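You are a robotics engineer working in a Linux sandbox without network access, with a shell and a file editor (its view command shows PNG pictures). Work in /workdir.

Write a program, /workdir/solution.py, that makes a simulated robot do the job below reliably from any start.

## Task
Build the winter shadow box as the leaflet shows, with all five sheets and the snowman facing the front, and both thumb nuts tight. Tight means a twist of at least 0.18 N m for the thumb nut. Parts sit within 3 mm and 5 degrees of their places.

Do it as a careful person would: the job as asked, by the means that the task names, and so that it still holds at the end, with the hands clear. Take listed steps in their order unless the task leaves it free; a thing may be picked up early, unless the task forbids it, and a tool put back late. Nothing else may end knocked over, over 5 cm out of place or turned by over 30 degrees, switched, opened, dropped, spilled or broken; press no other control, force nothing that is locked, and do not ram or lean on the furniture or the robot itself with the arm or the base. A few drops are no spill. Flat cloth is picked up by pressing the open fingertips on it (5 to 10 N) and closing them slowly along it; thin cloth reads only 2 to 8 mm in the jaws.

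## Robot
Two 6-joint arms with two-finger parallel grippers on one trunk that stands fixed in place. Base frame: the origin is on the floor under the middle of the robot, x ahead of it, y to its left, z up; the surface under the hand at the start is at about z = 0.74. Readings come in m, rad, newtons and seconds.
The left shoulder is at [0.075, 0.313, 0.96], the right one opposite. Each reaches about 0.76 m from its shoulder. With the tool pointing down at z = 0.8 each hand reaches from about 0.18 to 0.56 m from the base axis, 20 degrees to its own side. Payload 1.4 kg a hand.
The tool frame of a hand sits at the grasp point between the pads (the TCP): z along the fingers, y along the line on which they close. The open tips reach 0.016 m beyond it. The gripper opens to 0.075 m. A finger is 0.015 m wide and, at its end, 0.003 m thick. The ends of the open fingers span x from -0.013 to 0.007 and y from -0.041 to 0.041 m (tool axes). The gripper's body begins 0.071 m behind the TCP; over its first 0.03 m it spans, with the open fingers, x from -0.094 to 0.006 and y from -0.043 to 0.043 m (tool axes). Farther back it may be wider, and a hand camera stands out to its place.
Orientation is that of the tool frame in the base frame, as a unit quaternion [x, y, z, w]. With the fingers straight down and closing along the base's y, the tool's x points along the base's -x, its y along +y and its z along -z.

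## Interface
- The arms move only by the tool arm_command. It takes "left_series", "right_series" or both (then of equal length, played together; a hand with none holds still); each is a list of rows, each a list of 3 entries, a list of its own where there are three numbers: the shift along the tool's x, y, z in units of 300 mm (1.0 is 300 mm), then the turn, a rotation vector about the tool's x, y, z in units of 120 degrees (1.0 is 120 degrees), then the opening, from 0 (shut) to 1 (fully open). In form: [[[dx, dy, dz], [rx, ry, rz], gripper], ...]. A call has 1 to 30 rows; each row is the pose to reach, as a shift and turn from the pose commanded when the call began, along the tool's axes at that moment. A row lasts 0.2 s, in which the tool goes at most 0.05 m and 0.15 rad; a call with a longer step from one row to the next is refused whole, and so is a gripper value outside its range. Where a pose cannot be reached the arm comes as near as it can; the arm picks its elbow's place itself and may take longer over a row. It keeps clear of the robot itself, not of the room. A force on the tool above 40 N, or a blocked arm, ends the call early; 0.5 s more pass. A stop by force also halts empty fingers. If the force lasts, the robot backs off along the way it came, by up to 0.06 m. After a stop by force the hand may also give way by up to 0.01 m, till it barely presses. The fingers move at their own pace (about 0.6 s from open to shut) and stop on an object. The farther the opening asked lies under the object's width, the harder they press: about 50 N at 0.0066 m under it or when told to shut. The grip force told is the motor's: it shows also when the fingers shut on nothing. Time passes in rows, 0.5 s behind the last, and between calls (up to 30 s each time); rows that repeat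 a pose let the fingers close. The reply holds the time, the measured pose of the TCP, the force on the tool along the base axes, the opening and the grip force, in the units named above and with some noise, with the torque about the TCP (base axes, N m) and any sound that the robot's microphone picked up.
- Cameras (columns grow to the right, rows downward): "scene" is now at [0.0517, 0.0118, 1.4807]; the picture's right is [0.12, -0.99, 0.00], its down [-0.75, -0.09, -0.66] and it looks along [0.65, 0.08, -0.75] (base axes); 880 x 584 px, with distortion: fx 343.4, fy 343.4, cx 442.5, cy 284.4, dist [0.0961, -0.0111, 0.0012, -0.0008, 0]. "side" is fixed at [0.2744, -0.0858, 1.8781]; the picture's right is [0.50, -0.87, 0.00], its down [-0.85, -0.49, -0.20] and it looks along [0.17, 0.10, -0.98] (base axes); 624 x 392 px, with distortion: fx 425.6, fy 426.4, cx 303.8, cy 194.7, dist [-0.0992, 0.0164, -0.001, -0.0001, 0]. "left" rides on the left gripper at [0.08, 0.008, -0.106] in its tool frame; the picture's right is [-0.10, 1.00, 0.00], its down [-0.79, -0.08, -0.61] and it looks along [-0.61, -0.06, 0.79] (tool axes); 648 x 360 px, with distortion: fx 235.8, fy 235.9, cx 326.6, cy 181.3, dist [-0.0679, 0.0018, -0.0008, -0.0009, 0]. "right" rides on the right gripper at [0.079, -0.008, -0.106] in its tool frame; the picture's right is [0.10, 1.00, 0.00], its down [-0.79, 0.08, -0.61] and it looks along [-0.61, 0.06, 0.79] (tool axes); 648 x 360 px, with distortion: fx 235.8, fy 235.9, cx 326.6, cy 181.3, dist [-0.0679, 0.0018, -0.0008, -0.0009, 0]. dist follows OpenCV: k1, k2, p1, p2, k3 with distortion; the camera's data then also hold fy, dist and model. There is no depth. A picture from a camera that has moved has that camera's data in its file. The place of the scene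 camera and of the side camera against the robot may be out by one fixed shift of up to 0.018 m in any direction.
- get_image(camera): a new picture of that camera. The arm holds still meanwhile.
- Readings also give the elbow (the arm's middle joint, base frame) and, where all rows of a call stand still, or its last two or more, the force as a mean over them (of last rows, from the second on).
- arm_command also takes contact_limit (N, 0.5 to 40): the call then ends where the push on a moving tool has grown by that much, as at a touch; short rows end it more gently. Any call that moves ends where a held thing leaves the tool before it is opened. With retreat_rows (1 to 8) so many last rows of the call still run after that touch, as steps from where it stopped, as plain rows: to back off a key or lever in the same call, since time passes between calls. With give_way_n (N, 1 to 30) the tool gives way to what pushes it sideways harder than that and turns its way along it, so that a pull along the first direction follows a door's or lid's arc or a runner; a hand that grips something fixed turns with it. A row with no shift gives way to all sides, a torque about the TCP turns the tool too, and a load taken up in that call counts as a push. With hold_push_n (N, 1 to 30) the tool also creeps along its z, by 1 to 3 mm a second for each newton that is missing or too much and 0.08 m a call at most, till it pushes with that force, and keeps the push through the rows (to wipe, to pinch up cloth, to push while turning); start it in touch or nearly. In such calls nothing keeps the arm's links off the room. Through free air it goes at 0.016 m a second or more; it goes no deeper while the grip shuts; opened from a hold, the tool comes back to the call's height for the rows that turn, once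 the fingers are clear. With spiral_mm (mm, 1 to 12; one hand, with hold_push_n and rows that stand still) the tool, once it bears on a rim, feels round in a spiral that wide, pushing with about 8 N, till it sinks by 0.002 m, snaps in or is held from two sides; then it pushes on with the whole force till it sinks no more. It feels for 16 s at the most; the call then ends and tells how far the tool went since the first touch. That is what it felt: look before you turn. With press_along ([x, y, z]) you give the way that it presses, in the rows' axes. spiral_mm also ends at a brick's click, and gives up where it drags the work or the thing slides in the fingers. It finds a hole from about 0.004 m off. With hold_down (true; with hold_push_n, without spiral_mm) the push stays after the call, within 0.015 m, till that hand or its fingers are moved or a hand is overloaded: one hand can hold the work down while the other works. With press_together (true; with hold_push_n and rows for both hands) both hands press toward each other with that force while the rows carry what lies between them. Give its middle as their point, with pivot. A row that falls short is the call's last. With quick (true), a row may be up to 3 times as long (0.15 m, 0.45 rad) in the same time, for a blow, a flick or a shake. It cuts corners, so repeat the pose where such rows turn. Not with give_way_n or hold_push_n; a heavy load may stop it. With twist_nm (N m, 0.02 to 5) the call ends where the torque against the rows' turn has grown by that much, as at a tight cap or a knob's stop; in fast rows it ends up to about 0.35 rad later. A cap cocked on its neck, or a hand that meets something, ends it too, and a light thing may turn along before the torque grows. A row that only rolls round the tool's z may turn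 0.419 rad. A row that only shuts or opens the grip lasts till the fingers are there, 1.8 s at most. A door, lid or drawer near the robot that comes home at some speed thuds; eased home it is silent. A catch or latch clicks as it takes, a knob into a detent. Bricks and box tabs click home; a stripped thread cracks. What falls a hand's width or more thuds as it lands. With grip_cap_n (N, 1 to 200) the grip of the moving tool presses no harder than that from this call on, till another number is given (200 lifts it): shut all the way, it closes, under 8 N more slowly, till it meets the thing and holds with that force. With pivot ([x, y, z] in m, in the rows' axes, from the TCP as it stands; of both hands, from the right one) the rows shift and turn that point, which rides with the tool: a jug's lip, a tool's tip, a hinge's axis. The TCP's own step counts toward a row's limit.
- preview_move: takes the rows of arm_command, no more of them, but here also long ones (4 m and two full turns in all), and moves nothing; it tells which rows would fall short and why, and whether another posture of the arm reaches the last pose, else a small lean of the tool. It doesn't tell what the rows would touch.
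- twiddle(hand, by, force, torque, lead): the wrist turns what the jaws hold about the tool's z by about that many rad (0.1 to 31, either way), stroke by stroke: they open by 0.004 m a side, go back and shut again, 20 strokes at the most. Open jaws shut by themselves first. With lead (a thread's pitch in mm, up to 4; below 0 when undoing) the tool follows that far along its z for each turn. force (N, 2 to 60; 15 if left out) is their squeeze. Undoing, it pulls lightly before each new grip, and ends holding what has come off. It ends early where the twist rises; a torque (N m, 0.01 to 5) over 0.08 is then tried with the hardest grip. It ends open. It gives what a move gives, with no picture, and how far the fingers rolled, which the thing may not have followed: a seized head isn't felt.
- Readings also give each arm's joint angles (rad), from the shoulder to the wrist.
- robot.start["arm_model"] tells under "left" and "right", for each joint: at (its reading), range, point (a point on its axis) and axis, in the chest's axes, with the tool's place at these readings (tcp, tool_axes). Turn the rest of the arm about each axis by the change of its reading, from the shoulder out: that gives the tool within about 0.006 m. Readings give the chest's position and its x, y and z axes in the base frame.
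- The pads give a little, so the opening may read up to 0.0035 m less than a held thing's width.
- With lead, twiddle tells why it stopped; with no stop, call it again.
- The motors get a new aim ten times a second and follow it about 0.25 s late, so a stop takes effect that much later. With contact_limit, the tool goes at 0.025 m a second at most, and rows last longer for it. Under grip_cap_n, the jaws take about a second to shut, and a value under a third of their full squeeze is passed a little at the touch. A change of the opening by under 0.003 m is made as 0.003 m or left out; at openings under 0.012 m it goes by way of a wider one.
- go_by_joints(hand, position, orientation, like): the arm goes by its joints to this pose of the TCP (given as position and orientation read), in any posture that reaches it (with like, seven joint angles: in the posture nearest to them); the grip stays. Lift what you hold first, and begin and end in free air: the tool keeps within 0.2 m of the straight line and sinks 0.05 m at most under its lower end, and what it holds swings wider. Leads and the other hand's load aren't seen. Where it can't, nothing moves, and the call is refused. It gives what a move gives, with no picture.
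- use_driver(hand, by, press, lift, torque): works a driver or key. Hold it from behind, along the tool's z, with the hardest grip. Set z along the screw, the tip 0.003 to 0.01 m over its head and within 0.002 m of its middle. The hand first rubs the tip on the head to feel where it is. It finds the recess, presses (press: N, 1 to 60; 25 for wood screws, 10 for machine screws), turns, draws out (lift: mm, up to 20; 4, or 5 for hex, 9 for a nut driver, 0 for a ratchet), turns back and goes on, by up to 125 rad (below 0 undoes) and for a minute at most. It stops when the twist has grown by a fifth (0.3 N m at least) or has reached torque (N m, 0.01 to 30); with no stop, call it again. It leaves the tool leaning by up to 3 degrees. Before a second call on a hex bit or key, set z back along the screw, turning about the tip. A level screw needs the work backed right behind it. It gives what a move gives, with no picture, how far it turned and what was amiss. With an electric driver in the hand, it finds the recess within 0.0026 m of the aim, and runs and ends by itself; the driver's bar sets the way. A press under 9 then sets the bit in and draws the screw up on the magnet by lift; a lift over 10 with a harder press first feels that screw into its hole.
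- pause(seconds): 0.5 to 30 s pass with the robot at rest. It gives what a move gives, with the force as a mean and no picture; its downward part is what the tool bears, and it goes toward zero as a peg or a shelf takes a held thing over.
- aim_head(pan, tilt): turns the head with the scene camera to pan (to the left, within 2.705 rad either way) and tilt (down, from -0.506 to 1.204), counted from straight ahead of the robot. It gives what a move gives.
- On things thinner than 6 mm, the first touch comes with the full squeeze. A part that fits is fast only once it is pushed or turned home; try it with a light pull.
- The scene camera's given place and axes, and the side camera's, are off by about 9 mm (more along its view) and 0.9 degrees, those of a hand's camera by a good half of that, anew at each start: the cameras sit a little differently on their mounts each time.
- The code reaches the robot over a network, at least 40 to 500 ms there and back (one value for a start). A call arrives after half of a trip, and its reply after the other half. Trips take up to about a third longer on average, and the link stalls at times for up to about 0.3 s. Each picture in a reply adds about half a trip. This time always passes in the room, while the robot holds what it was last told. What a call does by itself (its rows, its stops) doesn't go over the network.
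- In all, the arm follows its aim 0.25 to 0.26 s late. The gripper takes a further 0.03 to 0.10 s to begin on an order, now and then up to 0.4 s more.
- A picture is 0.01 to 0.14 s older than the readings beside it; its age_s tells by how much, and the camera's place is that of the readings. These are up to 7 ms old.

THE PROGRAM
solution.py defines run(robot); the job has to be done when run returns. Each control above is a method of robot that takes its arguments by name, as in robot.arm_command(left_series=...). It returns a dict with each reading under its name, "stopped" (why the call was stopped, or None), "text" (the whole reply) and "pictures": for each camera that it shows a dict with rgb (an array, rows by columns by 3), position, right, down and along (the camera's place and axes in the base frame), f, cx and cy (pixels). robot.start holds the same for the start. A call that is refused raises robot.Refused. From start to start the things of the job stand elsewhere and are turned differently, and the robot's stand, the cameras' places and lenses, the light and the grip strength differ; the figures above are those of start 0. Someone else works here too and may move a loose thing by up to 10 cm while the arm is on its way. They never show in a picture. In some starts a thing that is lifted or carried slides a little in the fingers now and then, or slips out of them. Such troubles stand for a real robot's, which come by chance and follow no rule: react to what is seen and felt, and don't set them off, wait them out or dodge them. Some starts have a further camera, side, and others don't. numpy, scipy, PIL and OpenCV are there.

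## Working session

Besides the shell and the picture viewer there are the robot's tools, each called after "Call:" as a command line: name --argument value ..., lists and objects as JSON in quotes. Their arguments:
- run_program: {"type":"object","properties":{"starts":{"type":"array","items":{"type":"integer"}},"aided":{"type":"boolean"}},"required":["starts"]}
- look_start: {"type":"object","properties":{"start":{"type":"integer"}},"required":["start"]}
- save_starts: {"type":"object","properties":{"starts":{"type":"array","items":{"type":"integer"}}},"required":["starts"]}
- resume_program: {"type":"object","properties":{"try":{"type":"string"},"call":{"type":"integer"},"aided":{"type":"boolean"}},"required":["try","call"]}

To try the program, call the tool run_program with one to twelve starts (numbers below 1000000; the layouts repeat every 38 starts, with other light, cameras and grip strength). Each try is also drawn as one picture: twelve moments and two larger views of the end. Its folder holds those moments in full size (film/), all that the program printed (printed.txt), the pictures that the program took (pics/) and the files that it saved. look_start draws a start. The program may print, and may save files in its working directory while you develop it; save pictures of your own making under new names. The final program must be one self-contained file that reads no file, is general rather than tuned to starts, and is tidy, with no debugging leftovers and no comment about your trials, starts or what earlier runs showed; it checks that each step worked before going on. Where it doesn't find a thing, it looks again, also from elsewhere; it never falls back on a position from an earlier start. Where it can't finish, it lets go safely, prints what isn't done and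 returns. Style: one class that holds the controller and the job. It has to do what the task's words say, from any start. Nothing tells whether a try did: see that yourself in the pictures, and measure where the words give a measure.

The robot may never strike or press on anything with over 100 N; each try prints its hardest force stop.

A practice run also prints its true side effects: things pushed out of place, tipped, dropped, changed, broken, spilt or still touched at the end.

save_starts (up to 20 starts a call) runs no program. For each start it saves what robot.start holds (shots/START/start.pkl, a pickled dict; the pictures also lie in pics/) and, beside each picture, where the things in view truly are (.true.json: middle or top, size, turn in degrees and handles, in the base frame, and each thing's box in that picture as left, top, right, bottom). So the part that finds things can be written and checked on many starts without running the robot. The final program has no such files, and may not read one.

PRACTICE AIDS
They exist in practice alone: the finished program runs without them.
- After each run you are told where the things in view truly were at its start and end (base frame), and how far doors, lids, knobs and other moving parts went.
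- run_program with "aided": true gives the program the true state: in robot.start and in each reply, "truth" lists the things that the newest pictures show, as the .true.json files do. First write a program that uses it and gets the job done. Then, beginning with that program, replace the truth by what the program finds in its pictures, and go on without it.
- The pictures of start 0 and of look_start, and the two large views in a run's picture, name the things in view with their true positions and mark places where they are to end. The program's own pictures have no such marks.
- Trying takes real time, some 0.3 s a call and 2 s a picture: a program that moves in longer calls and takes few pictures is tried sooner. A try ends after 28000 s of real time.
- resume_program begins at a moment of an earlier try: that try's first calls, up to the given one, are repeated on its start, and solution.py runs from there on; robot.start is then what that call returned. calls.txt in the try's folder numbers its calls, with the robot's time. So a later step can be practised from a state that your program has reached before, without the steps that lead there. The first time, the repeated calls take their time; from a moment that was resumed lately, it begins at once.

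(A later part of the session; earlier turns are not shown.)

```bash
cd /workdir && python3 - <<'E'
s=open('src/g_find.py').read()
s=s.replace('''        print("DBG", round(best.match,2), best.count,end=' ')\n''','')
a=s.index("    @staticmethod\n    def fit_resting")
s=s[:a]+'''    @staticmethod
    def fit_resting(views, part, T, solids):
        """Fits a part that rests on something, and so keeps its height and its stance."""
        if part is ROOF:
            doubt, searches = [0.004, 0.004, 0.001, 0.005, 0.005, 0.2], [(8, 6, 4, 3, 2, 2)]
        elif part is SHEET:
            doubt, searches = [0.002, 0.008, 0.001, 0.003, 0.03, 0.01], [(6, 4, 3, 2, 2), (3, 2, 2)]
        else:
            doubt = [0.001, 0.004, 0.004, 0.2, 0.02, 1e-4] if lies(T) else [0.004, 0.004, 0.001, 0.005, 0.005, 1e-4]
            searches = [(5, 4, 3, 2, 2), (2, 2, 2, 2)]
        return max((fit_pose(views, part.outline, T, doubt, solids, part.own, reaches) for reaches in searches),
                   key=lambda fit: fit.match)

    def in_reach_zone(self, points):
        """Where loose things may be: on the table in front of the leaflet, but not among the sheets in the rack."""
        x, y, _ = apply(inv(self.box), points).T
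        rack = (np.abs(y - RAILS_Y) < 0.09) & (x > RAILS_X[0] - 0.02) & (x < BOARD_HIGH[0])
        return (points[:, 0] > 0.16) & (points[:, 0] < self.back) & (np.abs(y) < 0.6) & ~rack

    def unclaimed(self, name):
        """A test for the places at which a thing may be: not where another thing or a ring is known to be."""
        others = self.things.keys() - {name}
        solids = [piece for other in others for piece in moved_solids(self.where(other), PARTS[other].solids)]
        if name in NUTS:
            solids.append(solid((-20, -20, 0), (20, 20, 30), self.box @ pose(np.r_[RINGS["fir"], 0])))

        def allowed(points):
            good = self.in_reach_zone(points)
            for frame, low, high in near(points, solids, 0.02) if solids else ():
                local = apply(inv(frame), np.c_[points[:, :2], np.full(len(points), frame[2, 3] + 0.004)])
                good &= np.linalg.norm(np.maximum(np.maximum(low - local, local - high), 0), axis=1) > 0.006
            return good

        return allowed

    def overview(self, pan=0.0):
        """A picture from the head, with its pose corrected by the box."""
        if abs(self.reading["head pan, tilt"][0] - pan) + abs(self.reading["head pan, tilt"][1] - 1.0) > 0.03:
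            self.note(self.robot.aim_head(pan=pan, tilt=1.0))
        view = self.snap("scene")
        view.anchored = self.sight_box(view)
        return view

    def find_sheets(self, view):
        """Tells the sheets in the rails apart by the colour of their top bars."""
        maps, names = colour_maps(view), list(SLOTS)
        places = [self.box @ pose((x, RAILS_Y, BOARD_TOP)) for x in RAILS_X]
        bars = [project(view, apply(T, line((-2, -55, 94), (-2, 55, 94), 20)[:, :3])) for T in places]
        shares = np.array([[lookup(view, maps[SHEET_COLOURS[name]], bar).mean() for bar in bars] for name in names])
        rails = list(max(itertools.permutations(range(5)), key=lambda order: shares[range(5), order].sum()))
        print("DBG sheets", rails, shares[range(5), rails])
        if shares[range(5), rails].min() < 0.25:
            return False
        for name, rail in zip(names, rails):
            self.put(name, places[rail])
        return True

    def find_in(self, view, name):
        """Looks for a loose thing anywhere in a view, and notes its place if it shows clearly."""
        hits = self.spot(view, PARTS[name], self.unclaimed(name), self.solids(name))
        print("DBG find", name, view.camera, [(round(h.colour,2), round(h.match,2), lies(h.pose)) for h in hits[:3]])
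        if name in NUTS and name in self.things:
            hits.sort(key=lambda hit: (hit.merit < 0.6, np.linalg.norm(hit.pose[:3, 3] - self.where(name)[:3, 3])))
        if not hits or hits[0].merit < (0.34 if name in FIGURES else 0.6):
            return False
        self.put(name, hits[0].pose)
        if name == "snowman":
            self.face_known = False
        return True

    def find(self, *names):
        """Finds loose things: from the head as it is, then with the hands out of the way, then with the hands."""
        missing = list(names)

        def search(view):
            missing[:] = [name for name in missing if not self.find_in(view, name)]
            return not missing

        if search(self.overview()):
            return
        for hand in SIDE:
            self.park(hand)
        if search(self.overview(-0.25)):
            return
        for hand, y, turn in (("right", -0.2, 0), ("right", -0.16, 40), ("right", -0.42, 0), ("left", 0.05, -30),
                              ("left", 0.25, 0)):
            view = self.look_at(hand, apply(self.box, (-0.06, y, 0.03)), turn * DEG, 65 * DEG, 0.3)
            self.sight_box(view)
            self.park(hand)
            if search(view):
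                return
        raise Trouble(f"the {missing[0]} is nowhere to be seen")

    def refit(self, name, view):
        """Corrects a resting thing's pose by a close view. Tells whether it still is about where it was."""
        part, T, solids = PARTS[name], self.where(name), self.solids(name)
        fit = self.fit_resting([view], part, T, solids)
        if fit.match < 0.75 and part is not SHEET:
            free = self.unclaimed(name)
            hits = self.spot(view, part, lambda at: free(at) & (np.linalg.norm(at - T[:3, 3], axis=1) < 0.06), solids)
            if hits and hits[0].match > fit.match + 0.03:
                fit = SimpleNamespace(pose=closest_twin(part, hits[0].pose, T), match=hits[0].match, count=fit.count)
        print("DBG refit", name, round(fit.match,2), fit.count, (fit.pose[:3,3]-T[:3,3])*1000, self.dbg_error(name, fit.pose))
        if fit.match < 0.6 or fit.count < 25:
            return False
        self.put(name, fit.pose)
        return True

    def refit_held(self, name, *views):
        """Corrects a held thing's pose in the hand."""
        part, T, hand = PARTS[name], self.where(name), self.things[name].hand
        pinch, solids = self.tool(hand) @ pose(PINCH), self.solids(name)
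        back = inv(pinch) @ T
        spin = 0.03 if part in (ROOF, SHEET) else 0.1

        def outline(eye):
            return moved(back, part.outline(apply(inv(back), eye)))

        fit = max((fit_pose(views, outline, pinch @ pose(R=ry(turn)), [0.003, 0.001, 0.003, spin / 3, 0.1, spin / 3],
                            solids, moved_solids(back, part.own), reaches)
                   for turn in (0, -0.1, 0.1) for reaches in ((8, 6, 4, 3, 2, 2), (3, 2, 2))), key=lambda fit: fit.match)
        print("DBG held", name, round(fit.match,2), fit.count, untwist(inv(pinch) @ fit.pose)*1000, self.dbg_error(name, fit.pose @ back))
        if fit.match < 0.6 or fit.count < 20:
            return False
        self.put(name, fit.pose @ back, hand)
        return True
'''
open('src/g_find.py','w').write(s)
s=open('src/b_model.py').read()
s+='''

def lies(T):
    return T[2, 2] < 0.7


def closest_twin(part, T, other):
    """Of the poses that look like T, the one that is turned most like the other."""
    turns = (0, math.pi) if part in (ROOF, SHEET) else np.arange(360) * DEG
    return T @ pose(R=max((rz(a) for a in turns), key=lambda R: np.sum(T[:3, :3] @ R * other[:3, :3])))
'''
s=s.replace("SimpleNamespace(\n        outline=outline, own=[]","Part(\n        outline=outline, own=[]").replace("return SimpleNamespace(outline=lambda eye: outline","return Part(outline=lambda eye: outline")
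open('src/b_model.py','w').write(s.replace("Part(","SimpleNamespace(").replace("part in (ROOF, SHEET)","part.own"))
s=open('src/g_find.py').read().replace("part in (ROOF, SHEET)","part.own"); open('src/g_find.py','w').write(s)
s=open('src/f_look.py').read()
s=s.replace("for span in (0.0, 0.15 if view.camera in SIDE else 0.07):","for span in (0.0, 0.15) if view.camera in SIDE and not search else (0.15 if view.camera in SIDE else 0.07,):").replace("def sight_box(self, view):","def sight_box(self, view, search=False):")
s=s.replace("            if fit.count < 70:","            print('DBG sight', view.camera, span, round(fit.match,2), fit.count, untwist(inv(box) @ fit.pose)*1000)\n            if fit.count < 70:")
open('src/f_look.py','w').write(s)
s=open('src/e_control.py').read()
s=s.replace("np.r_[ARM_MEAN, ARM_MEAN, 0, 0, 0]","np.r_[ARM_MEAN, ARM_MEAN, 1.0, 0, 0]").replace("        self.back = math.inf\n","        self.face_known = False\n        self.back = math.inf\n")
open('src/e_control.py','w').write(s)
E
cat > src/i_handle.py <<'E'

    # ------------------------------------------------------------ picking and placing

    def grasps(self, name, at):
        """Ways to grip a thing that is at a given pose: a cost, the tool's pose, and the width between the pads."""
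        part, circle_yaws, along = PARTS[name], np.arange(-12, 12) * 15 * DEG, 0.0
        if part is SHEET:
            ways = [(heading(at) + s * 90 * DEG, part.width, 0.0) for s in (1, -1)]
            pitches, along = {25: 0.0, 35: 0.1, 15: 0.2, 45: 0.5}, 0.01
        elif part is ROOF:
            ways = [(heading(at) + k * 90 * DEG, 18 * MM if k % 2 else 34.4 * MM, 0.3 * (k % 2)) for k in range(4)]
            pitches = {15: 0.0, 25: 0.05, 0: 0.1, 35: 0.3}
        elif part is NUT:
            ways, pitches = [(yaw, part.width, 0.0) for yaw in circle_yaws], {0: 0.0, 10: 0.3, 20: 0.6, 30: 1.0}
        elif lies(at):
            ways = [(heading(at, 2) + (turn + skew) * DEG, part.width + abs(skew) * 0.3 * MM, abs(skew) / 10)
                    for turn in (0, 180) for skew in (0, -20, 20)]
            pitches = dict.fromkeys((44, 36, 24, 12, 0, -15, -30), 0.0)
        else:
            ways = [(yaw, part.width, 1.0 if part is SNOWMAN and abs(math.sin(yaw - heading(at))) > 0.85 else 0.0)
                    for yaw in circle_yaws]
            pitches = {25: 0.0, 35: 0.05, 12: 0.05, 45: 0.3, 0: 0.2}
        waist = apply(at, (0, along, part.waist))
        return [(cost + extra, pose(waist, aim(yaw, pitch * DEG)) @ pose(-PINCH), width)
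                for yaw, width, cost in ways for pitch, extra in pitches.items()]

    @staticmethod
    def backed(T, gap):
        """The tool pose drawn back from T, both upward and along the fingers."""
        return pose(gap * unit(np.array([0, 0, 1.0]) - T[:3, 2])) @ T

    def rate(self, hand, poses, width, solids):
        """The cost of using a hand at these poses with a thing between its pads, and the opening to use there."""
        reserve = min(self.reserve(hand, T) for T in poses)
        for gap in (0.018, 0.011) if reserve > 0 else ():
            room = self.room_at(hand, poses, width + gap, solids)
            if room > 0.0015:
                q = self.solve(hand, poses[0])
                stretch = max(0.0, 0.9 - q[2]) + 0.1 * abs(q[5]) + 0.3 * max(0.0, abs(q[4] - math.pi / 2) - 0.7)
                return stretch + 3 * max(0.0, 0.15 - reserve) + 100 * max(0.0, 0.006 - room) + 30 * (0.018 - gap), width + gap
        return math.inf, None

    def plan(self, name, at, goals, hands=tuple(SIDE), rise=0.03, first_fit=False):
        """The cheapest way to carry a thing from a pose to one of some goals with one grip.

        A goal is a cost, a pose, and whether the thing may be turned about the upright there.
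        """
        best, part = SimpleNamespace(cost=math.inf), PARTS[name]
        obstacles = {hand: self.obstacles(hand, name) for hand in hands}
        for hand in hands:
            del obstacles[hand][-7]
        for (cost, T, width), hand in itertools.product(sorted(self.grasps(name, at), key=lambda g: g[0]), hands):
            if cost >= best.cost or self.reserve(hand, T) < 0:
                continue
            pick_cost, opening = None, None
            for goal_cost, goal, end in sorted(self.endings(hand, part, inv(at) @ T, goals), key=lambda e: e[0])[:12]:
                if pick_cost is None:
                    lifted = shifted(T, dz=WALL_TOP + 0.01 if part is SHEET else 0.03)
                    pick_cost, opening = self.rate(hand, [T, self.backed(T, 0.025), self.backed(T, 0.05), lifted],
                                                   width, obstacles[hand])
                if cost + pick_cost + goal_cost >= best.cost:
                    break
                end_cost, release = self.rate(hand, [end, self.backed(end, 0.04), shifted(end, dz=rise)],
                                              width - 0.004, obstacles[hand])
                if cost + pick_cost + goal_cost + end_cost < best.cost:
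                    best = SimpleNamespace(cost=cost + pick_cost + goal_cost + end_cost, hand=hand, grasp=inv(at) @ T,
                                           width=width, opening=opening, goal=goal, release=release, rise=rise)
                    if first_fit:
                        return best
        return best if best.cost < math.inf else None

    def endings(self, hand, part, grasp, goals):
        """The poses of thing and tool, within a hand's reach, in which a grasp can end at the goals."""
        for cost, goal, any_turn in goals:
            R = goal[:3, :3] @ grasp[:3, :3]
            if abs(R[2, 1]) > 0.12:
                continue
            pitch = math.atan2(-R[2, 0], -R[2, 2])
            lean = 0.0 if lies(goal) else max(0.0, -34 * DEG - pitch)
            if pitch > 50 * DEG or lean > 24 * DEG:
                continue
            stance = pose((0, 0, 12.6 * MM * math.sin(lean)), rotv(-lean * R[:, 1]) @ goal[:3, :3])
            for turn in np.arange(18) * 20 * DEG if any_turn else (0.0,):
                T = pose(goal[:3, 3], rz(turn)) @ stance
                if self.reserve(hand, T @ grasp) > 0:
                    yield cost + 3 * lean + 0.1 * abs(self.solve(hand, T @ grasp)[5]), T, T @ grasp

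    def take(self, name, plan):
        """Grips a thing as planned, looking at it on the way, and lifts it."""
        hand, part = plan.hand, PARTS[name]
        self.park(OTHER[hand])
        self.grip(hand, plan.opening)
        expected = self.where(name)
        self.travel(hand, self.backed(expected @ plan.grasp, 0.05))
        for gap in (0.022, 0.0):
            view = self.snap(hand)
            if gap:
                self.sight_box(view)
            view.pose = self.tool(hand) @ self.eye(hand)
            if not self.refit(name, view):
                raise Moved(name)
            change = untwist(inv(expected) @ self.where(name))
            if np.linalg.norm(change[:3]) > 0.009 or np.linalg.norm(change[3:]) > 0.2:
                raise Moved()
            goal = self.level(self.where(name) @ plan.grasp, expected @ plan.grasp, part)
            self.straight(hand, self.backed(goal, gap), 0.006)
            if gap:
                self.settle(hand, self.backed(goal, gap), tolerance=1.0 * MM)
        print("DBG at grasp", untwist(inv(goal) @ self.tool(hand))*1000)
        width = self.grip(hand, 0.0, GRIP_FORCE[name])
        print("DBG gripped", width, untwist(inv(goal) @ self.tool(hand))*1000)
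        if not plan.width - 0.0037 < width < plan.width + 0.003 and not (name in FIGURES and 0.02 < width < 0.033):
            self.grip(hand, plan.opening)
            self.straight(hand, self.backed(goal, 0.05))
            raise Moved(name)
        grip = inv(self.tool(hand)) @ self.where(name)
        grip[1, 3] -= apply(grip, (0, 0, part.waist))[1] if part is not SHEET else 0
        self.put(name, self.tool(hand) @ grip, hand)
        self.straight(hand, shifted(self.tool(hand), dz=0.03), 0.006)

    @staticmethod
    def level(T, planned, part):
        """T with the planned tilt: turned from the plan about the upright alone."""
        turn = logm(T[:3, :3] @ planned[:3, :3].T)[2] if part.own or abs(T[2, 1]) < 1 else 0.0
        return pose(apply(T, PINCH), rz(turn) @ planned[:3, :3]) @ pose(-PINCH)

    def let_go(self, hand, opening, back=0.045):
        name, here = self.held(hand), self.tool(hand)
        self.straight(hand, here)
        if name:
            self.put(name, self.where(name))
        self.grip(hand, opening)
        self.straight(hand, self.backed(here, back), 0.008)
E
cat > src/j_job.py <<'E'

    # ------------------------------------------------------------ the job

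    def prepare(self):
        """Finds the box and all parts, and calibrates both arms against the box."""
        for hand in SIDE:
            self.park(hand)
        for pan in (0.0, -0.3, 0.3):
            self.note(self.robot.aim_head(pan=pan, tilt=1.0))
            view = self.snap("scene")
            if self.find_box(view) and self.sight_box(view) and self.find_sheets(view):
                break
        else:
            raise Trouble("the box and its sheets are nowhere to be seen")
        self.back = self.box[0, 3] + BOARD_HIGH[0]
        for name in ("roof", *FIGURES, *NUTS):
            self.find_in(view, name)
        for hand, s in SIDE.items():
            self.grip(hand, JAW)
            calibrated = self.calibrate_eye(hand)
            seen = 0
            for yaw, elevation, reach in ((20, 50, 0.33), (60, 60, 0.3), (-10, 35, 0.3), (35, 70, 0.28), (80, 45, 0.3),
                                          (10, 55, 0.27), (45, 40, 0.27)):
                view = self.look_at(hand, apply(self.box, (-0.01, 0, 0.05)), -s * yaw * DEG, elevation * DEG, reach)
                seen += self.sight_box(view, search=seen < 2)
                calibrated = calibrated or self.calibrate_eye(hand)
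                if seen == 5:
                    break
            if seen < 3 or not calibrated:
                raise Trouble(f"the {hand} hand's camera cannot be calibrated")
            self.park(hand)
        self.back = self.box[0, 3] + BOARD_HIGH[0] + 0.01
        self.home_of_box = self.box
        missing = [name for name in PARTS if name not in self.things]
        if missing:
            self.find(*missing)

    def haul(self, starts, shift):
        """Slides the board along x with both hands, which begin at the given poses."""
        steps = math.ceil(abs(shift) / 0.012)
        force = {hand: np.array([math.copysign(4.0, shift), 0, -2.0]) for hand in SIDE}
        for k in itertools.chain(range(1, steps + 1), [steps] * 12):
            goals = {hand: shifted(starts[hand], dx=shift * k / steps) for hand in SIDE}
            paths = {hand: [self.solve(hand, T) for T in (shifted(goals[hand], dx=-shift / steps / 2), goals[hand])]
                     for hand in SIDE}
            self.drive(paths, {hand: [force[hand]] * 2 for hand in SIDE})
            misses = {hand: apply(goals[hand], PINCH) - apply(self.tool(hand), PINCH) for hand in SIDE}
            print("DBG haul", k, *(np.r_[misses[h]*1000, force[h]].round(1) for h in SIDE))
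            for hand, miss in misses.items():
                force[hand] = np.clip(force[hand] + miss * [200, 100, 0], -16, 16)
            if k == steps and all(miss[0] * np.sign(shift) < 0.003 for miss in misses.values()):
                break

    def draw_board_near(self):
        """Pulls the board, by the frame's walls, to where the hands reach all of the box from above."""
        shift = WORK_X - self.box[0, 3]
        starts = {hand: self.box @ pose((WALL_FRONT + 0.014, s * WALL_MIDDLE, 0.05), aim(0, 42 * DEG)) @ pose(-PINCH)
                  for hand, s in SIDE.items()}
        for hand, T in starts.items():
            self.grip(hand, 0.042)
            self.travel(hand, shifted(T, dx=-0.035, dz=0.015))
            self.sight_box(self.snap(hand))
            self.straight(hand, T)
        print("DBG walls", [self.grip(hand, 0.0, 40) for hand in SIDE])
        before = {hand: self.tool(hand) for hand in SIDE}
        self.haul(before, shift)
        self.drive({hand: [self.joints(hand)] * 2 for hand in SIDE})
        self.state[48:50] += np.mean([apply(self.tool(hand), PINCH) - apply(before[hand], PINCH) for hand in SIDE], 0)[:2]
        self.loosen_box(0.005, 0.02)
        for hand in SIDE:
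            self.grip(hand, 0.042)
        for hand in SIDE:
            self.straight(hand, shifted(self.tool(hand), dx=-0.035, dz=0.03))
            self.park(hand)
        for hand, s in SIDE.items():
            for yaw in (20, 60):
                self.sight_box(self.look_at(hand, apply(self.box, (0, 0, 0.06)), -s * yaw * DEG, 60 * DEG, 0.27), True)
            self.park(hand)
        self.find("roof", *FIGURES, *NUTS)

    def fit_sheet(self, name):
        seat = pose((SLOTS[name], 0, FLOOR_TOP))
        plan = self.plan(name, self.where(name), [(0.0, self.box @ seat, False)], rise=0.115)
        hand = plan.hand
        print("DBG plan", name, plan.cost, hand, plan.opening, plan.release)
        self.take(name, plan)
        self.straight(hand, shifted(self.tool(hand), dz=0.1))

        def tool_at(height):
            return self.box @ shifted(seat, dz=height) @ inv(self.things[name].pose)

        self.travel(hand, tool_at(0.118))
        for height in (0.107,):
            view = self.snap(hand)
            self.refit_held(name, view, self.overview())
            self.sight_box(view)
            self.straight(hand, tool_at(height), 0.005)
            foot = self.things[name].pose[:3, 3]
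            self.settle(hand, tool_at(height), foot)
            self.snap(hand)
        print("DBG over slot", untwist(inv(self.box @ seat) @ self.where(name))*1000, self.dbg_error(name))
        self.straight(hand, tool_at(0.085), 0.004, force=[0, 0, -1.5])
        print("DBG in slot", untwist(inv(self.box @ seat) @ self.where(name))*1000)
        self.straight(hand, tool_at(0.0), 0.008, force=[0, 0, -3])
        print("DBG seated", untwist(inv(self.box @ seat) @ self.where(name))*1000)
        self.let_go(hand, 0.012)
        self.snap(hand)
        print("DBG end", name, self.dbg_error(name, self.box @ seat))
        self.put(name, self.box @ seat)
E
python3 - <<'E'
s=open('/workdir/src/e_control.py').read()
s=s.replace("PINCH = np.array([-1, 0, 9]) * MM\n","PINCH = np.array([-1, 0, 9]) * MM\nWORK_X = 0.385\nGRIP_FORCE = {**dict.fromkeys(PARTS, 30), **dict.fromkeys(FIGURES + NUTS, 15)}\n")
s=s.replace("class ShadowBoxBuilder:",'''class Moved(Trouble):
    """A thing is not where the plan had it; one that is named has to be searched for."""


class ShadowBoxBuilder:''')
open('/workdir/src/e_control.py','w').write(s)
s=open('/workdir/src/i_handle.py').read()
s=s.replace("""        obstacles = {hand: self.obstacles(hand, name) for hand in hands}
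        for hand in hands:
            del obstacles[hand][-7]
""","""        obstacles = self.obstacles(name)
""").replace("obstacles[hand]","obstacles")
open('/workdir/src/i_handle.py','w').write(s)
s=open('/workdir/src/h_plan.py').read()
a=s.index("    def obstacles"); b=s.index("    def clearance")
s=s[:a]+'''    def obstacles(self, *skipped):
        """The solids, the studs, the table, the robot's chest, and the zone in which the leaflet stands."""
        studs = [solid((-3, -3, 123), (3, 3, 141.5), self.box @ pose((x, y, 0))) for x, y in STUDS]
        return self.solids(*skipped) + studs + [
            solid((-1, -1, 0), (2, 1, self.table), scale=1), solid((-1, -0.36, 0), (0.15, 0.36, 0.92), scale=1),
            solid((min(self.back, 1), -1, 0), (2, 1, self.table + 0.3), scale=1)]

    def surroundings(self, hand):
        """All that a hand must keep clear of, with the other arm as it stands."""
        other = OTHER[hand]
        joints = skeleton(other, self.joints(other))[1]
        arm = [solid((-45,) * 3, (45,) * 3, pose(p)) for p in np.linspace(joints[2], joints[3], 4)]
        return self.obstacles(self.held(hand)) + arm + [solid((-100, -50, -220), (110, 50, 20), self.tool(other))]

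'''+s[b:]
s=s.replace("self.obstacles(hand), self.load","self.surroundings(hand), self.load").replace("solids, screens = self.obstacles(hand)","solids, screens = self.surroundings(hand)")
open('/workdir/src/h_plan.py','w').write(s)
E
cat > dev.py <<'E'


import pickle, base64, traceback, time, zlib
np.set_printoptions(precision=1, suppress=True, linewidth=200, legacy='1.25')
TRUE = {"snowman": "snowman", "fir": "fir figure", "roof": "roof", "first nut": "nut", "second nut": "nut"}
class Counted:
    def __init__(s, robot, n=0): s.r, s.n, s.start, s.Refused, s.truth = robot, n, robot.start, robot.Refused, robot.start.get('truth', [])
    def __getattr__(s, k):
        def call(**kw):
            s.n += 1
            r = getattr(s.r, k)(**kw)
            if k == 'get_image': s.truth = r.get('truth', [])
            return r
        return call
class Dev(ShadowBoxBuilder):
    views = []; log = []
    def snap(self, camera):
        v = super().snap(camera); print(f'   [{self.robot.n} pic{len(Dev.views)} {camera}]', end=' ')
        Dev.views.append((camera, cv2.imencode('.png', v.rgb)[1], {k: x for k, x in vars(v).items() if k not in ('rgb', 'soft', 'covered')}, self.robot.truth, pickle.dumps(self.pack())))
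        return v
    def send(self, series, **o):
        r = super().send(series, **o)
        for h in series: Dev.log.append((h, inverse(h, self.arms[h].sent), self.arms[h].q, self.reading[h + '_ft_force'], self.reading[h + '_ft_torque']))
        return r
    def pack(self): return {k: v for k, v in vars(self).items() if k != 'robot'}
    def mark(self, tag):
        print(f'\n=== {tag} call {self.robot.n} clock {self.reading["clock"]} cpu {time.process_time():.0f}')
        pickle.dump(self.pack(), open(f'state_{self.robot.n}.pkl', 'wb'))
    def dbg_error(self, name, T=None):
        """truth minus estimate (mm), both taken against the box; then yaw and tilt"""
        T = self.where(name) if T is None else T
        ts = [t for t in self.robot.truth if TRUE.get(name, name + ' sheet') in t['name']]
        if not ts: return ''
        c = apply(T, (0, 0, ts[0]['size'][2] / 2)); t = min(ts, key=lambda t: np.linalg.norm(c - t['centre']))
        return f"TRUE {(t['centre'] - c) * 1000} yaw {t['yaw']} vs {heading(T) / DEG:.0f} tilt {t['tilt']} vs {math.acos(min(1, T[2, 2])) / DEG:.0f}"
def run(robot):
    b = Dev.__new__(Dev)
    if STATE: vars(b).update(pickle.loads(zlib.decompress(base64.b64decode(STATE)))); b.robot = Counted(robot, CALL)
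    else: b.__init__(Counted(robot))
    try: body(b)
    except Exception: traceback.print_exc(); print(traceback.format_exc())
    finally: b.mark('end'); pickle.dump((Dev.views, Dev.log), open('rec.pkl', 'wb'))
E
cat > mk.py <<'E'
import sys,glob,re,base64,zlib
src=''.join(open(f).read() for f in sorted(glob.glob('/workdir/src/[a-y]_*.py')))
if sys.argv[1]=='final':
    src=''.join(l for l in src.splitlines(True) if 'DBG' not in l)+open('/workdir/src/z_run.py').read()
else:
    st,call=None,0
    if len(sys.argv)>2:
        call=int(sys.argv[3]); st=base64.b64encode(zlib.compress(open(f'/workdir/runs/{sys.argv[2]}/state_{call}.pkl','rb').read())).decode()
    src+=open('/workdir/dev.py').read()+f'STATE={st!r}\nCALL={call}\n'+open(sys.argv[1]).read()
compile(src,'solution.py','exec'); open('/workdir/solution.py','w').write(src)
E
cat > b1.py <<'E'
def body(b):
    b.prepare(); b.mark('prepared')
    b.draw_board_near(); b.mark('pulled')
    for name in list(SLOTS)[:2]:
        b.fit_sheet(name); b.mark(name)
E
python3 mk.py b1.py; python3 -m pyflakes solution.py 2>&1 | head
```

```text
python3.13: No module named pyflakes
```

Call:
run_program --starts '[0]' --aided true

```text
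start 0: the program ran to its end; ended at 100 s after 62 calls; force stops 0; side effects: none; picture: runs/011_start0/film.png
truly, at the start (base frame, m): night sky sheet middle [0.532, 0.273, 0.799], turned -90.0 degrees; village sheet middle [0.667, 0.273, 0.799], turned -90.0 degrees; fir wood sheet middle [0.487, 0.273, 0.799], turned -90.0 degrees; snowdrift sheet middle [0.622, 0.273, 0.799], turned -90.0 degrees; front arch sheet middle [0.577, 0.273, 0.799], turned -90.0 degrees; shadow box roof middle [0.635, -0.19, 0.764], turned -90.0 degrees; wooden snowman figure middle [0.534, -0.317, 0.778], turned -35.0 degrees; wooden fir figure middle [0.481, -0.225, 0.779], turned 16.0 degrees; thumb nut middle [0.517, -0.089, 0.755], turned -142.0 degrees; thumb nut middle [0.473, -0.147, 0.755], turned -92.0 degrees
truly, at the end (base frame, m): night sky sheet middle [0.357, 0.275, 0.799], turned -90.0 degrees; village sheet middle [0.492, 0.274, 0.799], turned -90.0 degrees; fir wood sheet middle [0.312, 0.275, 0.799], turned -90.0 degrees; snowdrift sheet middle [0.447, 0.274, 0.799], turned -90.0 degrees; front arch sheet middle [0.402, 0.275, 0.799], turned -90.0 degrees; shadow box roof middle [0.462, -0.188, 0.764], turned -90.0 degrees; wooden snowman figure middle [0.362, -0.315, 0.778], turned -34.0 degrees; wooden fir figure middle [0.307, -0.223, 0.779], turned 16.0 degrees; thumb nut middle [0.356, -0.136, 0.755], turned -142.0 degrees; thumb nut middle [0.299, -0.145, 0.755], turned -92.0 degrees; shadow box frame middle [0.386, 0.04, 0.815], turned -90.0 degrees; shadow box board middle [0.401, 0.04, 0.751], turned -90.0 degrees
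ul 2 [-0.2  0.8  2.  -4.1  0.1 -2. ] [-1.  -1.7  0.8 -4.2 -0.1 -2. ]
DBG haul 3 [-0.7  0.9  1.9 -4.2  0.2 -2. ] [-1.3 -1.3  1.  -4.4 -0.3 -2. ]
DBG haul 4 [ 1.2  2.   1.9 -4.3  0.3 -2. ] [ 0.9 -0.1  1.  -4.7 -0.4 -2. ]
DBG haul 5 [ 1.   0.9  1.9 -4.1  0.5 -2. ] [ 0.8 -0.8  1.  -4.5 -0.4 -2. ]
DBG haul 6 [ 0.4  1.6  1.9 -3.9  0.6 -2. ] [ 0.3 -0.3  1.1 -4.3 -0.5 -2. ]
DBG haul 7 [ 1.9  2.   1.7 -3.8  0.7 -2. ] [ 2.1 -0.   1.  -4.3 -0.5 -2. ]
DBG haul 8 [ 0.5  1.7  1.6 -3.4  0.9 -2. ] [ 0.2 -0.3  0.7 -3.8 -0.5 -2. ]
DBG haul 9 [ 1.   0.7  1.5 -3.3  1.1 -2. ] [ 0.4 -1.2  0.7 -3.8 -0.5 -2. ]
DBG haul 10 [ 0.5  1.   1.4 -3.1  1.1 -2. ] [-0.6 -0.9  0.5 -3.7 -0.7 -2. ]
DBG haul 11 [ 0.1  0.5  1.3 -3.   1.3 -2. ] [-0.1 -1.7  0.8 -3.8 -0.7 -2. ]
DBG haul 12 [ 0.8  0.7  1.3 -3.   1.3 -2. ] [ 0.2 -1.5  0.7 -3.9 -0.9 -2. ]
DBG haul 13 [ 0.3  0.9  1.3 -2.8  1.4 -2. ] [-0.5 -1.3  0.5 -3.8 -1.1 -2. ]
DBG haul 14 [ 0.6  1.2  1.1 -2.8  1.5 -2. ] [ 1.  -0.7  0.7 -3.9 -1.2 -2. ]
DBG haul 15 [ 0.9  1.3  1.  -2.7  1.6 -2. ] [ 1.3 -0.7  0.5 -3.7 -1.3 -2. ]
DBG stop None []
Traceback (most recent call last):
  File "solution.py", line 1559, in run
    try: body(b)
         ~~~~^^^
  File "solution.py", line 1566, in body
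    b.draw_board_near(); b.mark('pulled')
    ~~~~~~~~~~~~~~~~~^^
  File "solution.py", line 1484, in draw_board_near
    self.park(hand)
    ~~~~~~~~~^^^^^^
  File "solution.py", line 1260, in park
    self.travel(hand, self.home(hand))
    ~~~~~~~~~~~^^^^^^^^^^^^^^^^^^^^^^^
  File "solution.py", line 1248, in travel
    stops = self.route(hand, goal)
  File "solution.py", line 1245, in route
    raise Trouble(f"the {hand} hand finds no free way to {goal[:3, 3].round(3)}")
<run_path>.Trouble: the left hand finds no free way to [0.2 0.4 1. ]
Traceback (most recent call last):
  File "solution.py", line 1559, in run
    try: body(b)
         ~~~~^^^
  File "solution.py", line 1566, in body
    b.draw_board_near(); b.mark('pulled')
    ~~~~~~~~~~~~~~~~~^^
  File "solution.py", line 1484, in draw_board_near
    self.park(hand)
    ~~~~~~~~~^^^^^^
  File "solution.py", line 1260, in park
    self.travel(hand, self.home(hand))
    ~~~~~~~~~~~^^^^^^^^^^^^^^^^^^^^^^^
  File "solution.py", line 1248, in travel
    stops = self.route(hand, goal)
  File "solution.py", line 1245, in route
    raise Trouble(f"the {hand} hand finds no free way to {goal[:3, 3].round(3)}")
<run_path>.Trouble: the left hand finds no free way to [0.2 0.4 1. ]


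=== end call 62 clock 100.4 cpu 12
```

```bash
cd /workdir && wc -l src/* solution.py | tail -12; head -c 3500 runs/011_start0/printed.txt; tail -12 runs/011_start0/calls.txt | cut -c1-200
```

```text
   226 src/a_head.py
   211 src/b_model.py
   177 src/c_vision.py
    54 src/d_colour.py
   230 src/e_control.py
    70 src/f_look.py
   187 src/g_find.py
   124 src/h_plan.py
   131 src/i_handle.py
   109 src/j_job.py
  1568 solution.py
  3087 total
   [4 pic0 scene] DBG sight scene 0.07 0.86 858 [-0.  -0.  15.7  0.1  4.3 -0. ]
DBG sheets [1, 4, 0, 3, 2] [0.4 0.9 0.9 0.9 0.9]
DBG find roof scene [(0.99, 0.97, False), (0.56, 0.45, False)]
DBG find snowman scene [(0.61, 0.88, False), (0.52, 0.65, True), (0.43, 0.59, True)]
DBG find fir scene [(0.64, 0.8, False), (0.52, 0.44, False)]
DBG find first nut scene [(0.87, 0.95, False), (0.88, 0.94, False)]
DBG find second nut scene [(0.88, 0.94, False)]
   [6 pic1 left]    [8 pic2 left] DBG sight left 0.15 0.88 480 [  8.9 -33.    8.2 -52.9 -33.2  10.1]
   [10 pic3 left] DBG sight left 0.15 0.9 549 [-2.1 -1.9 -0.9  1.5  7.2 -4.1]
   [12 pic4 left] DBG sight left 0.0 0.78 617 [-0.4 -0.3  0.7 -4.5 -0.3  5.8]
   [14 pic5 left] DBG sight left 0.0 0.9 509 [-0.3 -0.3  0.  -1.7  1.7 -2. ]
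   [16 pic6 left] DBG sight left 0.0 0.88 545 [-0.2 -0.3  0.4  1.  -0.  -3.7]
   [19 pic7 right]    [21 pic8 right] DBG sight right 0.15 0.9 596 [ -0.6 -18.4 -10.8   0.9  43.4 -30.9]
   [22 pic9 right]    [24 pic10 right] DBG sight right 0.15 0.88 546 [-0.5  2.9  1.1 -0.9 -9.5  4.8]
   [25 pic11 right]    [27 pic12 right] DBG sight right 0.0 0.79 606 [-0.9 -1.   0.2  1.5  3.  -0.5]
   [29 pic13 right] DBG sight right 0.0 0.9 579 [ 0.1  0.2  0.1 -0.2  1.8  1.1]
   [31 pic14 right] DBG sight right 0.0 0.91 561 [-0.2  0.  -0.8 -1.6 -0.3  1.8]

=== prepared call 32 clock 58.9 cpu 9
   [35 pic15 left] DBG sight left 0.0 0.47 394 [ -1.4   2.    2.4  -0.5 -15.7   0.8]
DBG sight left 0.15 0.81 394 [ 2.9  1.9  2.2 -1.5 -8.4 -5.1]
   [39 pic16 right] DBG sight right 0.0 0.86 338 [ 1.1 -1.7  1.2  1.1 -6.2 -1.6]
DBG walls [0.0224, 0.0224]
DBG haul 1 [-0.6  1.   1.8 -4.   0.  -2. ] [-0.9 -1.   0.9 -4.   0.  -2. ]
DBG haul 2 [-0.2  0.8  2.  -4.1  0.1 -2. ] [-1.  -1.7  0.8 -4.2 -0.1 -2. ]
DBG haul 3 [-0.7  0.9  1.9 -4.2  0.2 -2. ] [-1.3 -1.3  1.  -4.4 -0.3 -2. ]
DBG haul 4 [ 1.2  2.   1.9 -4.3  0.3 -2. ] [ 0.9 -0.1  1.  -4.7 -0.4 -2. ]
DBG haul 5 [ 1.   0.9  1.9 -4.1  0.5 -2. ] [ 0.8 -0.8  1.  -4.5 -0.4 -2. ]
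DBG haul 6 [ 0.4  1.6  1.9 -3.9  0.6 -2. ] [ 0.3 -0.3  1.1 -4.3 -0.5 -2. ]
DBG haul 7 [ 1.9  2.   1.7 -3.8  0.7 -2. ] [ 2.1 -0.   1.  -4.3 -0.5 -2. ]
DBG haul 8 [ 0.5  1.7  1.6 -3.4  0.9 -2. ] [ 0.2 -0.3  0.7 -3.8 -0.5 -2. ]
DBG haul 9 [ 1.   0.7  1.5 -3.3  1.1 -2. ] [ 0.4 -1.2  0.7 -3.8 -0.5 -2. ]
DBG haul 10 [ 0.5  1.   1.4 -3.1  1.1 -2. ] [-0.6 -0.9  0.5 -3.7 -0.7 -2. ]
DBG haul 11 [ 0.1  0.5  1.3 -3.   1.3 -2. ] [-0.1 -1.7  0.8 -3.8 -0.7 -2. ]
DBG haul 12 [ 0.8  0.7  1.3 -3.   1.3 -2. ] [ 0.2 -1.5  0.7 -3.9 -0.9 -2. ]
DBG haul 13 [ 0.3  0.9  1.3 -2.8  1.4 -2. ] [-0.5 -1.3  0.5 -3.8 -1.1 -2. ]
DBG haul 14 [ 0.6  1.2  1.1 -2.8  1.5 -2. ] [ 1.  -0.7  0.7 -3.9 -1.2 -2. ]
DBG haul 15 [ 0.9  1.3  1.  -2.7  1.6 -2. ] [ 1.3 -0.7  0.5 -3.7 -1.3 -2. ]
DBG stop None []
Traceback (most recent call last):
  File "solution.py", line 1559, in run
    try: body(b)
         ~~~~^^^
  File "solution.py", line 1566, in body
    b.draw_board_near(); b.mark('pulled')
    ~~~~~~~~~~~~~~~~~^^
  File "solution.py", line 1484, in draw_board_near
    self.park(hand)
    ~~~~~~~~~^^^^^^
  File "solution.py", line 1260, in park
    self.travel(hand, self.home(hand))
    ~~~~~~~~~~~^^^^^^^^^^^^^^^^^^^^^^^
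  File "solution.py", line 1248, in travel
    stops = self.route(hand, goal)
  File "solution.py", line 1245, in route
    raise Trouble(f"the {hand} hand finds no free way to {goal[:3, 3].round(3)}")
<run_path>.Trouble: the left hand finds no free way to [0.2 0.4 1. ]
Traceback (most recent call51 87.7 s arm_command
52 88.7 s arm_command
53 89.9 s arm_command
54 90.9 s arm_command
55 92.1 s arm_command
56 93.3 s arm_command
57 94.2 s arm_command
58 95.4 s arm_command
59 96.4 s arm_command
60 98.2 s arm_command
61 99.6 s arm_command
62 100.4 s go_by_joints
```

View /workdir/runs/011_start0/film.png

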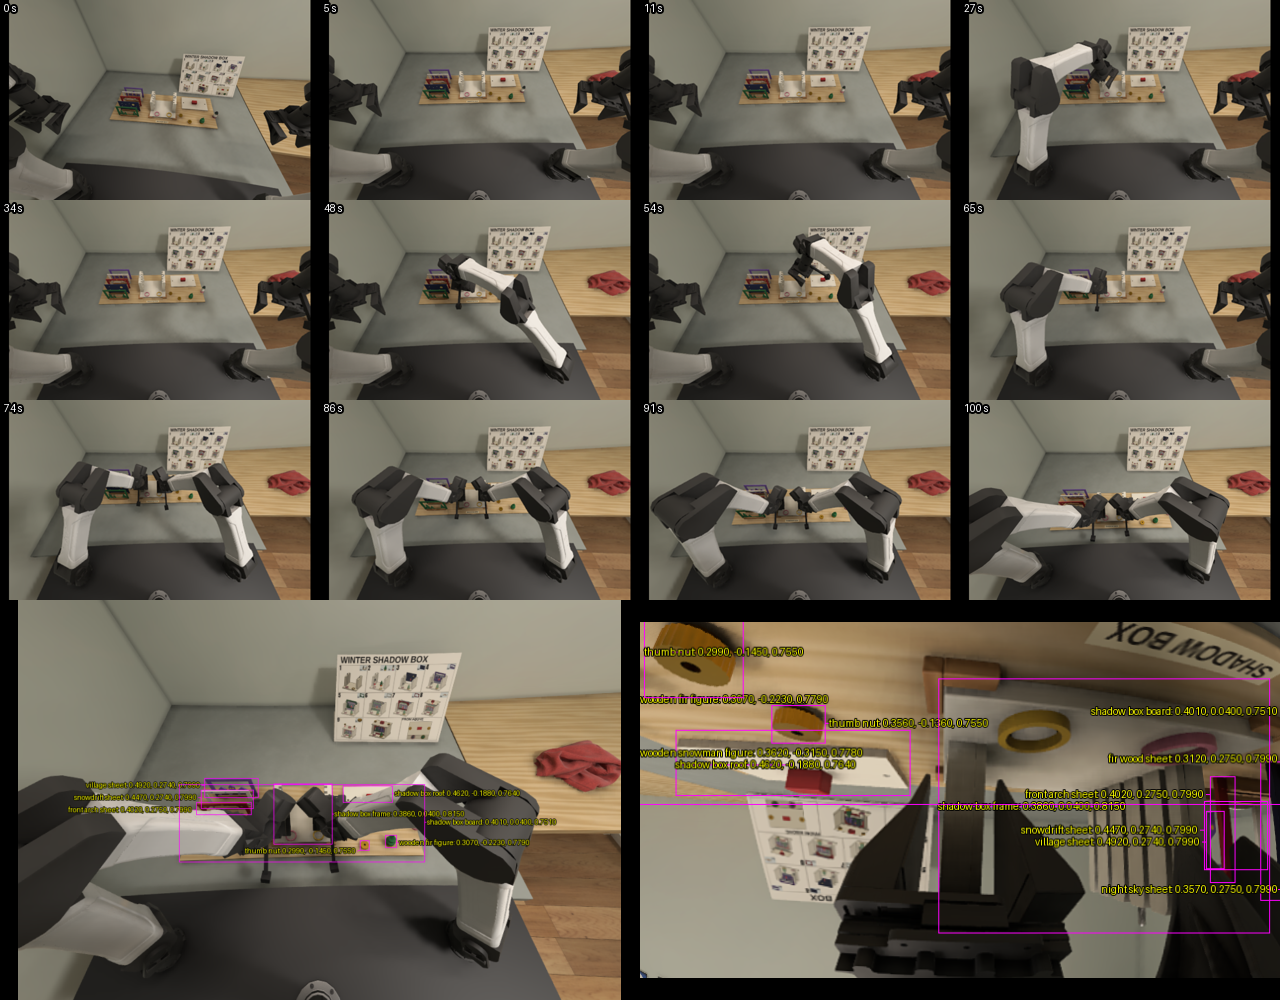

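```bash
cd /workdir && cat > b2.py <<'E'
def body(b):
    def prev(h,Ts):
        S=b.arms[h].sent
        rows=[[list(untwist(inv(S)@T)[:3]/.3),list(untwist(inv(S)@T)[3:]/(120*DEG)),.5] for T in Ts]
        r=b.robot.preview_move(**{h+'_series':rows}); print(r['text'][:600], [k for k in r])
    for h in SIDE:
        print(h,b.arms[h].q*1000,skeleton(h,b.arms[h].q)[1][3:5]*1000)
    S=b.arms['left'].sent
    prev('left',[shifted(S,dx=-.01*k,dz=.01*k) for k in range(1,5)])
    prev('left',[shifted(S,dz=.01*k) for k in range(1,5)])
    prev('left',[shifted(S,dy=-.005*k) for k in range(1,5)])
    prev('left',[shifted(S,dx=.5)])
    Dev.log=[]
    b.robot.arm_command(left_series=[[list(untwist(inv(S)@shifted(S,dy=-.005*k))[:3]/.3),[0,0,0],.56] for k in range(1,4)])
    print(b.robot.arm_command(left_series=[[list(untwist(inv(S)@shifted(S,dy=-.005*k))[:3]/.3),[0,0,0],.56] for k in range(1,2)])['text'][-700:])
E
python3 mk.py b2.py 011_start0 62
cat > t21.py <<'E'
from lib import *
V,L=pickle.load(open('runs/011_start0/rec.pkl','rb'))
A=[];B=[]
for h,c,q,F,M in L:
    T,p,a=skeleton(h,q); tau=np.cross(a,T[:3,3]-p)@np.array(F)+a@np.array(M); A.append(c-q);B.append(tau)
A=np.array(A);B=np.array(B)
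for j in range(6): print(j,np.polyfit(A[:,j],B[:,j],1),np.corrcoef(A[:,j],B[:,j])[0,1])
E
python3 t21.py
```

```text
0 [-34.04  -0.07] -0.7371155555752098
1 [30.25 -0.26] 0.534622946340263
2 [-75.08   0.21] -0.9689162109572327
3 [-19.95   0.35] -0.7888148400389812
4 [-7.86  0.04] -0.6506922907262224
5 [-3.86  0.02] -0.33714332622729193
```

Call:
resume_program --try "011_start0" --call 62 --aided true

```text
start 0: the program ran to its end; ended at 103 s after 6 calls; force stops 0; side effects: none; picture: runs/012_start0/film.png
truly, at the start (base frame, m): night sky sheet middle [0.532, 0.273, 0.799], turned -90.0 degrees; village sheet middle [0.667, 0.273, 0.799], turned -90.0 degrees; fir wood sheet middle [0.487, 0.273, 0.799], turned -90.0 degrees; snowdrift sheet middle [0.622, 0.273, 0.799], turned -90.0 degrees; front arch sheet middle [0.577, 0.273, 0.799], turned -90.0 degrees; shadow box roof middle [0.635, -0.19, 0.764], turned -90.0 degrees; wooden snowman figure middle [0.534, -0.317, 0.778], turned -35.0 degrees; wooden fir figure middle [0.481, -0.225, 0.779], turned 16.0 degrees; thumb nut middle [0.517, -0.089, 0.755], turned -142.0 degrees; thumb nut middle [0.473, -0.147, 0.755], turned -92.0 degrees
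truly, at the end (base frame, m): night sky sheet middle [0.357, 0.275, 0.799], turned -90.0 degrees; village sheet middle [0.492, 0.274, 0.799], turned -90.0 degrees; fir wood sheet middle [0.312, 0.275, 0.799], turned -90.0 degrees; snowdrift sheet middle [0.447, 0.274, 0.799], turned -90.0 degrees; front arch sheet middle [0.402, 0.275, 0.799], turned -90.0 degrees; shadow box roof middle [0.462, -0.188, 0.764], turned -90.0 degrees; wooden snowman figure middle [0.362, -0.315, 0.778], turned -34.0 degrees; wooden fir figure middle [0.307, -0.223, 0.779], turned 16.0 degrees; thumb nut middle [0.356, -0.136, 0.755], turned -142.0 degrees; thumb nut middle [0.299, -0.145, 0.755], turned -92.0 degrees; shadow box frame middle [0.386, 0.04, 0.815], turned -90.0 degrees; shadow box board middle [0.401, 0.04, 0.751], turned -90.0 degrees
left [ 783.7   80.3 2536.5 -119.7 2039.   678.2] [[ 213.2  147.3 1041.1]
 [ 244.6  116.   982. ]]
right [ 842.8  466.3 2172.9   -9.9 2065.9  727.9] [[ 266.1  -68.8 1009.9]
 [ 290.2  -41.8  945.5]]
every row is in reach ['stopped', 'text', 'every row is in reach', 'truth', 'pictures']
every row is in reach ['stopped', 'text', 'every row is in reach', 'truth', 'pictures']
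every row is in reach ['stopped', 'text', 'every row is in reach', 'truth', 'pictures']
left hand would fall short: row 1 (row 1: the arm is stretched; short by 0.134 m and 0.0 rad; no clear posture reaches the last pose from here) ['stopped', 'text', 'left hand would fall short', 'truth', 'pictures']
, 0.2]
left_ft_torque: [-0.07, -0.01, -0.02]
left_opening: 0.0423
left_gripper_force: 0.1
left_joint angles: [0.82, 0.112, 0.0, 2.498, -0.115, 2.049, 0.712]
left_elbow: [0.0939, 0.2641, 1.2219]
right_position: [0.3628, -0.0402, 0.7896]
right_orientation: [0.008, 0.94, 0.007, 0.341]
right_ft_force: [0.3, 1.1, -0.1]
right_ft_torque: [0.01, -0.03, 0.01]
right_opening: 0.0423
right_gripper_force: 0.1
right_joint angles: [0.843, 0.466, 0.0, 2.173, -0.01, 2.066, 0.728]
right_elbow: [0.1519, -0.196, 1.1962]
left joints allow a turn about the tool's z of: [0.175, -1.222]
chest position: [-0.0002, 0.0001, 0.96]
chest axes: [[1.0, 0.0, 0.0], [0.0, 1.0, 0.0], [0.0, 0.0, 1.0]]
head pan, tilt: [0.0, 1.0]

=== end call 68 clock 100.4 cpu 0
```

```bash
cd /workdir && cat >> lib.py <<'E'
def from_state(run,call):
    cls=load_class(open('/workdir/dev.py').read().split('def run(')[0]); b=Dev.__new__(Dev); np.set_printoptions(precision=3)
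    vars(b).update(pickle.load(open(f'runs/{run}/state_{call}.pkl','rb'))); b.robot=SimpleNamespace(truth=[],n=0); return b
def from_pic(run,k,_c={}):
    if run not in _c: _c[run]=pickle.load(open(f'runs/{run}/rec.pkl','rb'))[0]
    cam,png,d,tr,st=_c[run][k]
    cls=load_class(open('/workdir/dev.py').read().split('def run(')[0]); b=Dev.__new__(Dev); vars(b).update(pickle.loads(st)); b.robot=SimpleNamespace(truth=tr,n=0)
    v=SimpleNamespace(**d); v.rgb=cv2.imdecode(png,1); v.soft=cv2.GaussianBlur(np.sqrt(v.rgb.astype(np.float32)+12),(0,0),.6); v.covered=np.zeros(v.rgb.shape[:2],np.uint8); b.mark_robot(v)
    return b,v
E
cat > t22.py <<'E'
from lib import *
b=from_state('011_start0',62); h='left'; S=b.surroundings(h); q=b.joints(h)
print([(i,round(b.clearance(h,q,.042,[s]),3)) for i,s in enumerate(S) if b.clearance(h,q,.042,[s])<.03],len(S))
print(b.clearance(h,b.solve(h,b.home(h)),.042,S), b.solve(h,b.home(h)),q)
for T in [shifted(b.tool(h),dz=z) for z in(.02,.04,.09,.15)]: print(b.reserve(h,T),b.clearance(h,b.solve(h,T),.042,S))
E
python3 t22.py
```

```text
[(1, 0.007), (2, 0.015), (29, 0.008)] 36
0.03 [-0.563 -0.057  1.768  1.428  1.57  -0.174] [ 0.774  0.084  2.545 -0.078  2.06   0.632]
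0.5190563309554854 0.006649095805072446
0.5610065342482946 0.006649095805072469
0.6911839020854809 0.02045548405695257
0.888394433184202 0.03
```

```bash
cd /workdir && python3 - <<'E'
s=open('src/h_plan.py').read()
a=s.index("    def route("); b=s.index("    def travel(")
s=s[:a]+'''    def route(self, hand, goal, margin):
        """Joint angles to pass through on a way to a tool pose that keeps a margin where its ends allow it."""
        solids, load, opening = self.surroundings(hand), self.load(hand), self.opening(hand)
        first, last = self.joints(hand), self.solve(hand, goal)
        ends = [(q, self.clearance(hand, q, opening, solids, load)) for q in (first, last)]

        def free(a, b):
            for q in np.linspace(a, b, 2 + int(length(a, b) / 0.01)):
                needed = min(margin, *(gap - 0.002 + 0.15 * max(0.0, length(q, end) - 0.03) for end, gap in ends))
                if self.clearance(hand, q, opening, solids, load) < needed:
                    return False
            return True

        def exits(q):
            T = self.tool(hand, q)
            poses = [shifted(T, dz=up) @ pose((0, 0, -back)) for up, back in
                     ((0.04, 0), (0, 0.05), (0.04, 0.05), (0.09, 0), (0.06, 0.1), (0.15, 0), (0.13, 0.08))]
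            ways = [self.solve(hand, T) for T in poses if self.reserve(hand, T) > 0]
            return [q] + [way for way in ways + [q - [0, 0.25, 0, 0, 0, 0]] if free(q, way)]

        if free(first, last):
            return [first, last]
        outs, ins = exits(first), exits(last)
        for a, b in sorted(itertools.product(outs, ins), key=lambda pair: length(first, *pair, last)):
            if free(a, b):
                return [first, a, b, last]
        vias = [(first + last) / 2 + self.random.normal([0, -0.35, -0.1, 0, 0, 0], 0.3) for _ in range(40)]
        for via in sorted(vias, key=lambda via: length(first, via, last)) + [self.solve(hand, self.home(hand))]:
            if slack(via) > 0.1 and self.clearance(hand, via, opening, solids, load) > margin:
                a, b = (next((q for q in side[::-1][:4] if free(q, via)), None) for side in (outs, ins))
                if a is not None and b is not None:
                    return [first, a, via, b, last]
        return None

'''+s[b:]
s=s.replace('''        stops = self.route(hand, goal)
''','''        stops = self.route(hand, goal, 0.018) or self.route(hand, goal, 0.007)
        if not stops:
            raise Trouble(f"the {hand} hand finds no free way to {goal[:3, 3].round(3)}")
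''')
open('src/h_plan.py','w').write(s)
s=open('src/e_control.py').read()
s=s.replace('''[l for l in reply["text"].split("\\n") if l.split(":")[0] not in reply])''','''[l for l in reply["text"].split("\\n") if l.split(":")[0] not in reply or "short" in l])''')
open('src/e_control.py','w').write(s)
s=open('dev.py').read()
s=s.replace("traceback.print_exc(); print","print")
open('dev.py','w').write(s)
E
cat > b1.py <<'E'
def body(b):
    b.draw_board_near(); b.mark('pulled')
    for name in list(SLOTS)[:2]:
        b.fit_sheet(name); b.mark(name)
E
sed -i '/DBG haul/d' src/j_job.py; python3 mk.py b1.py 011_start0 32
```

```text
(no output)
```

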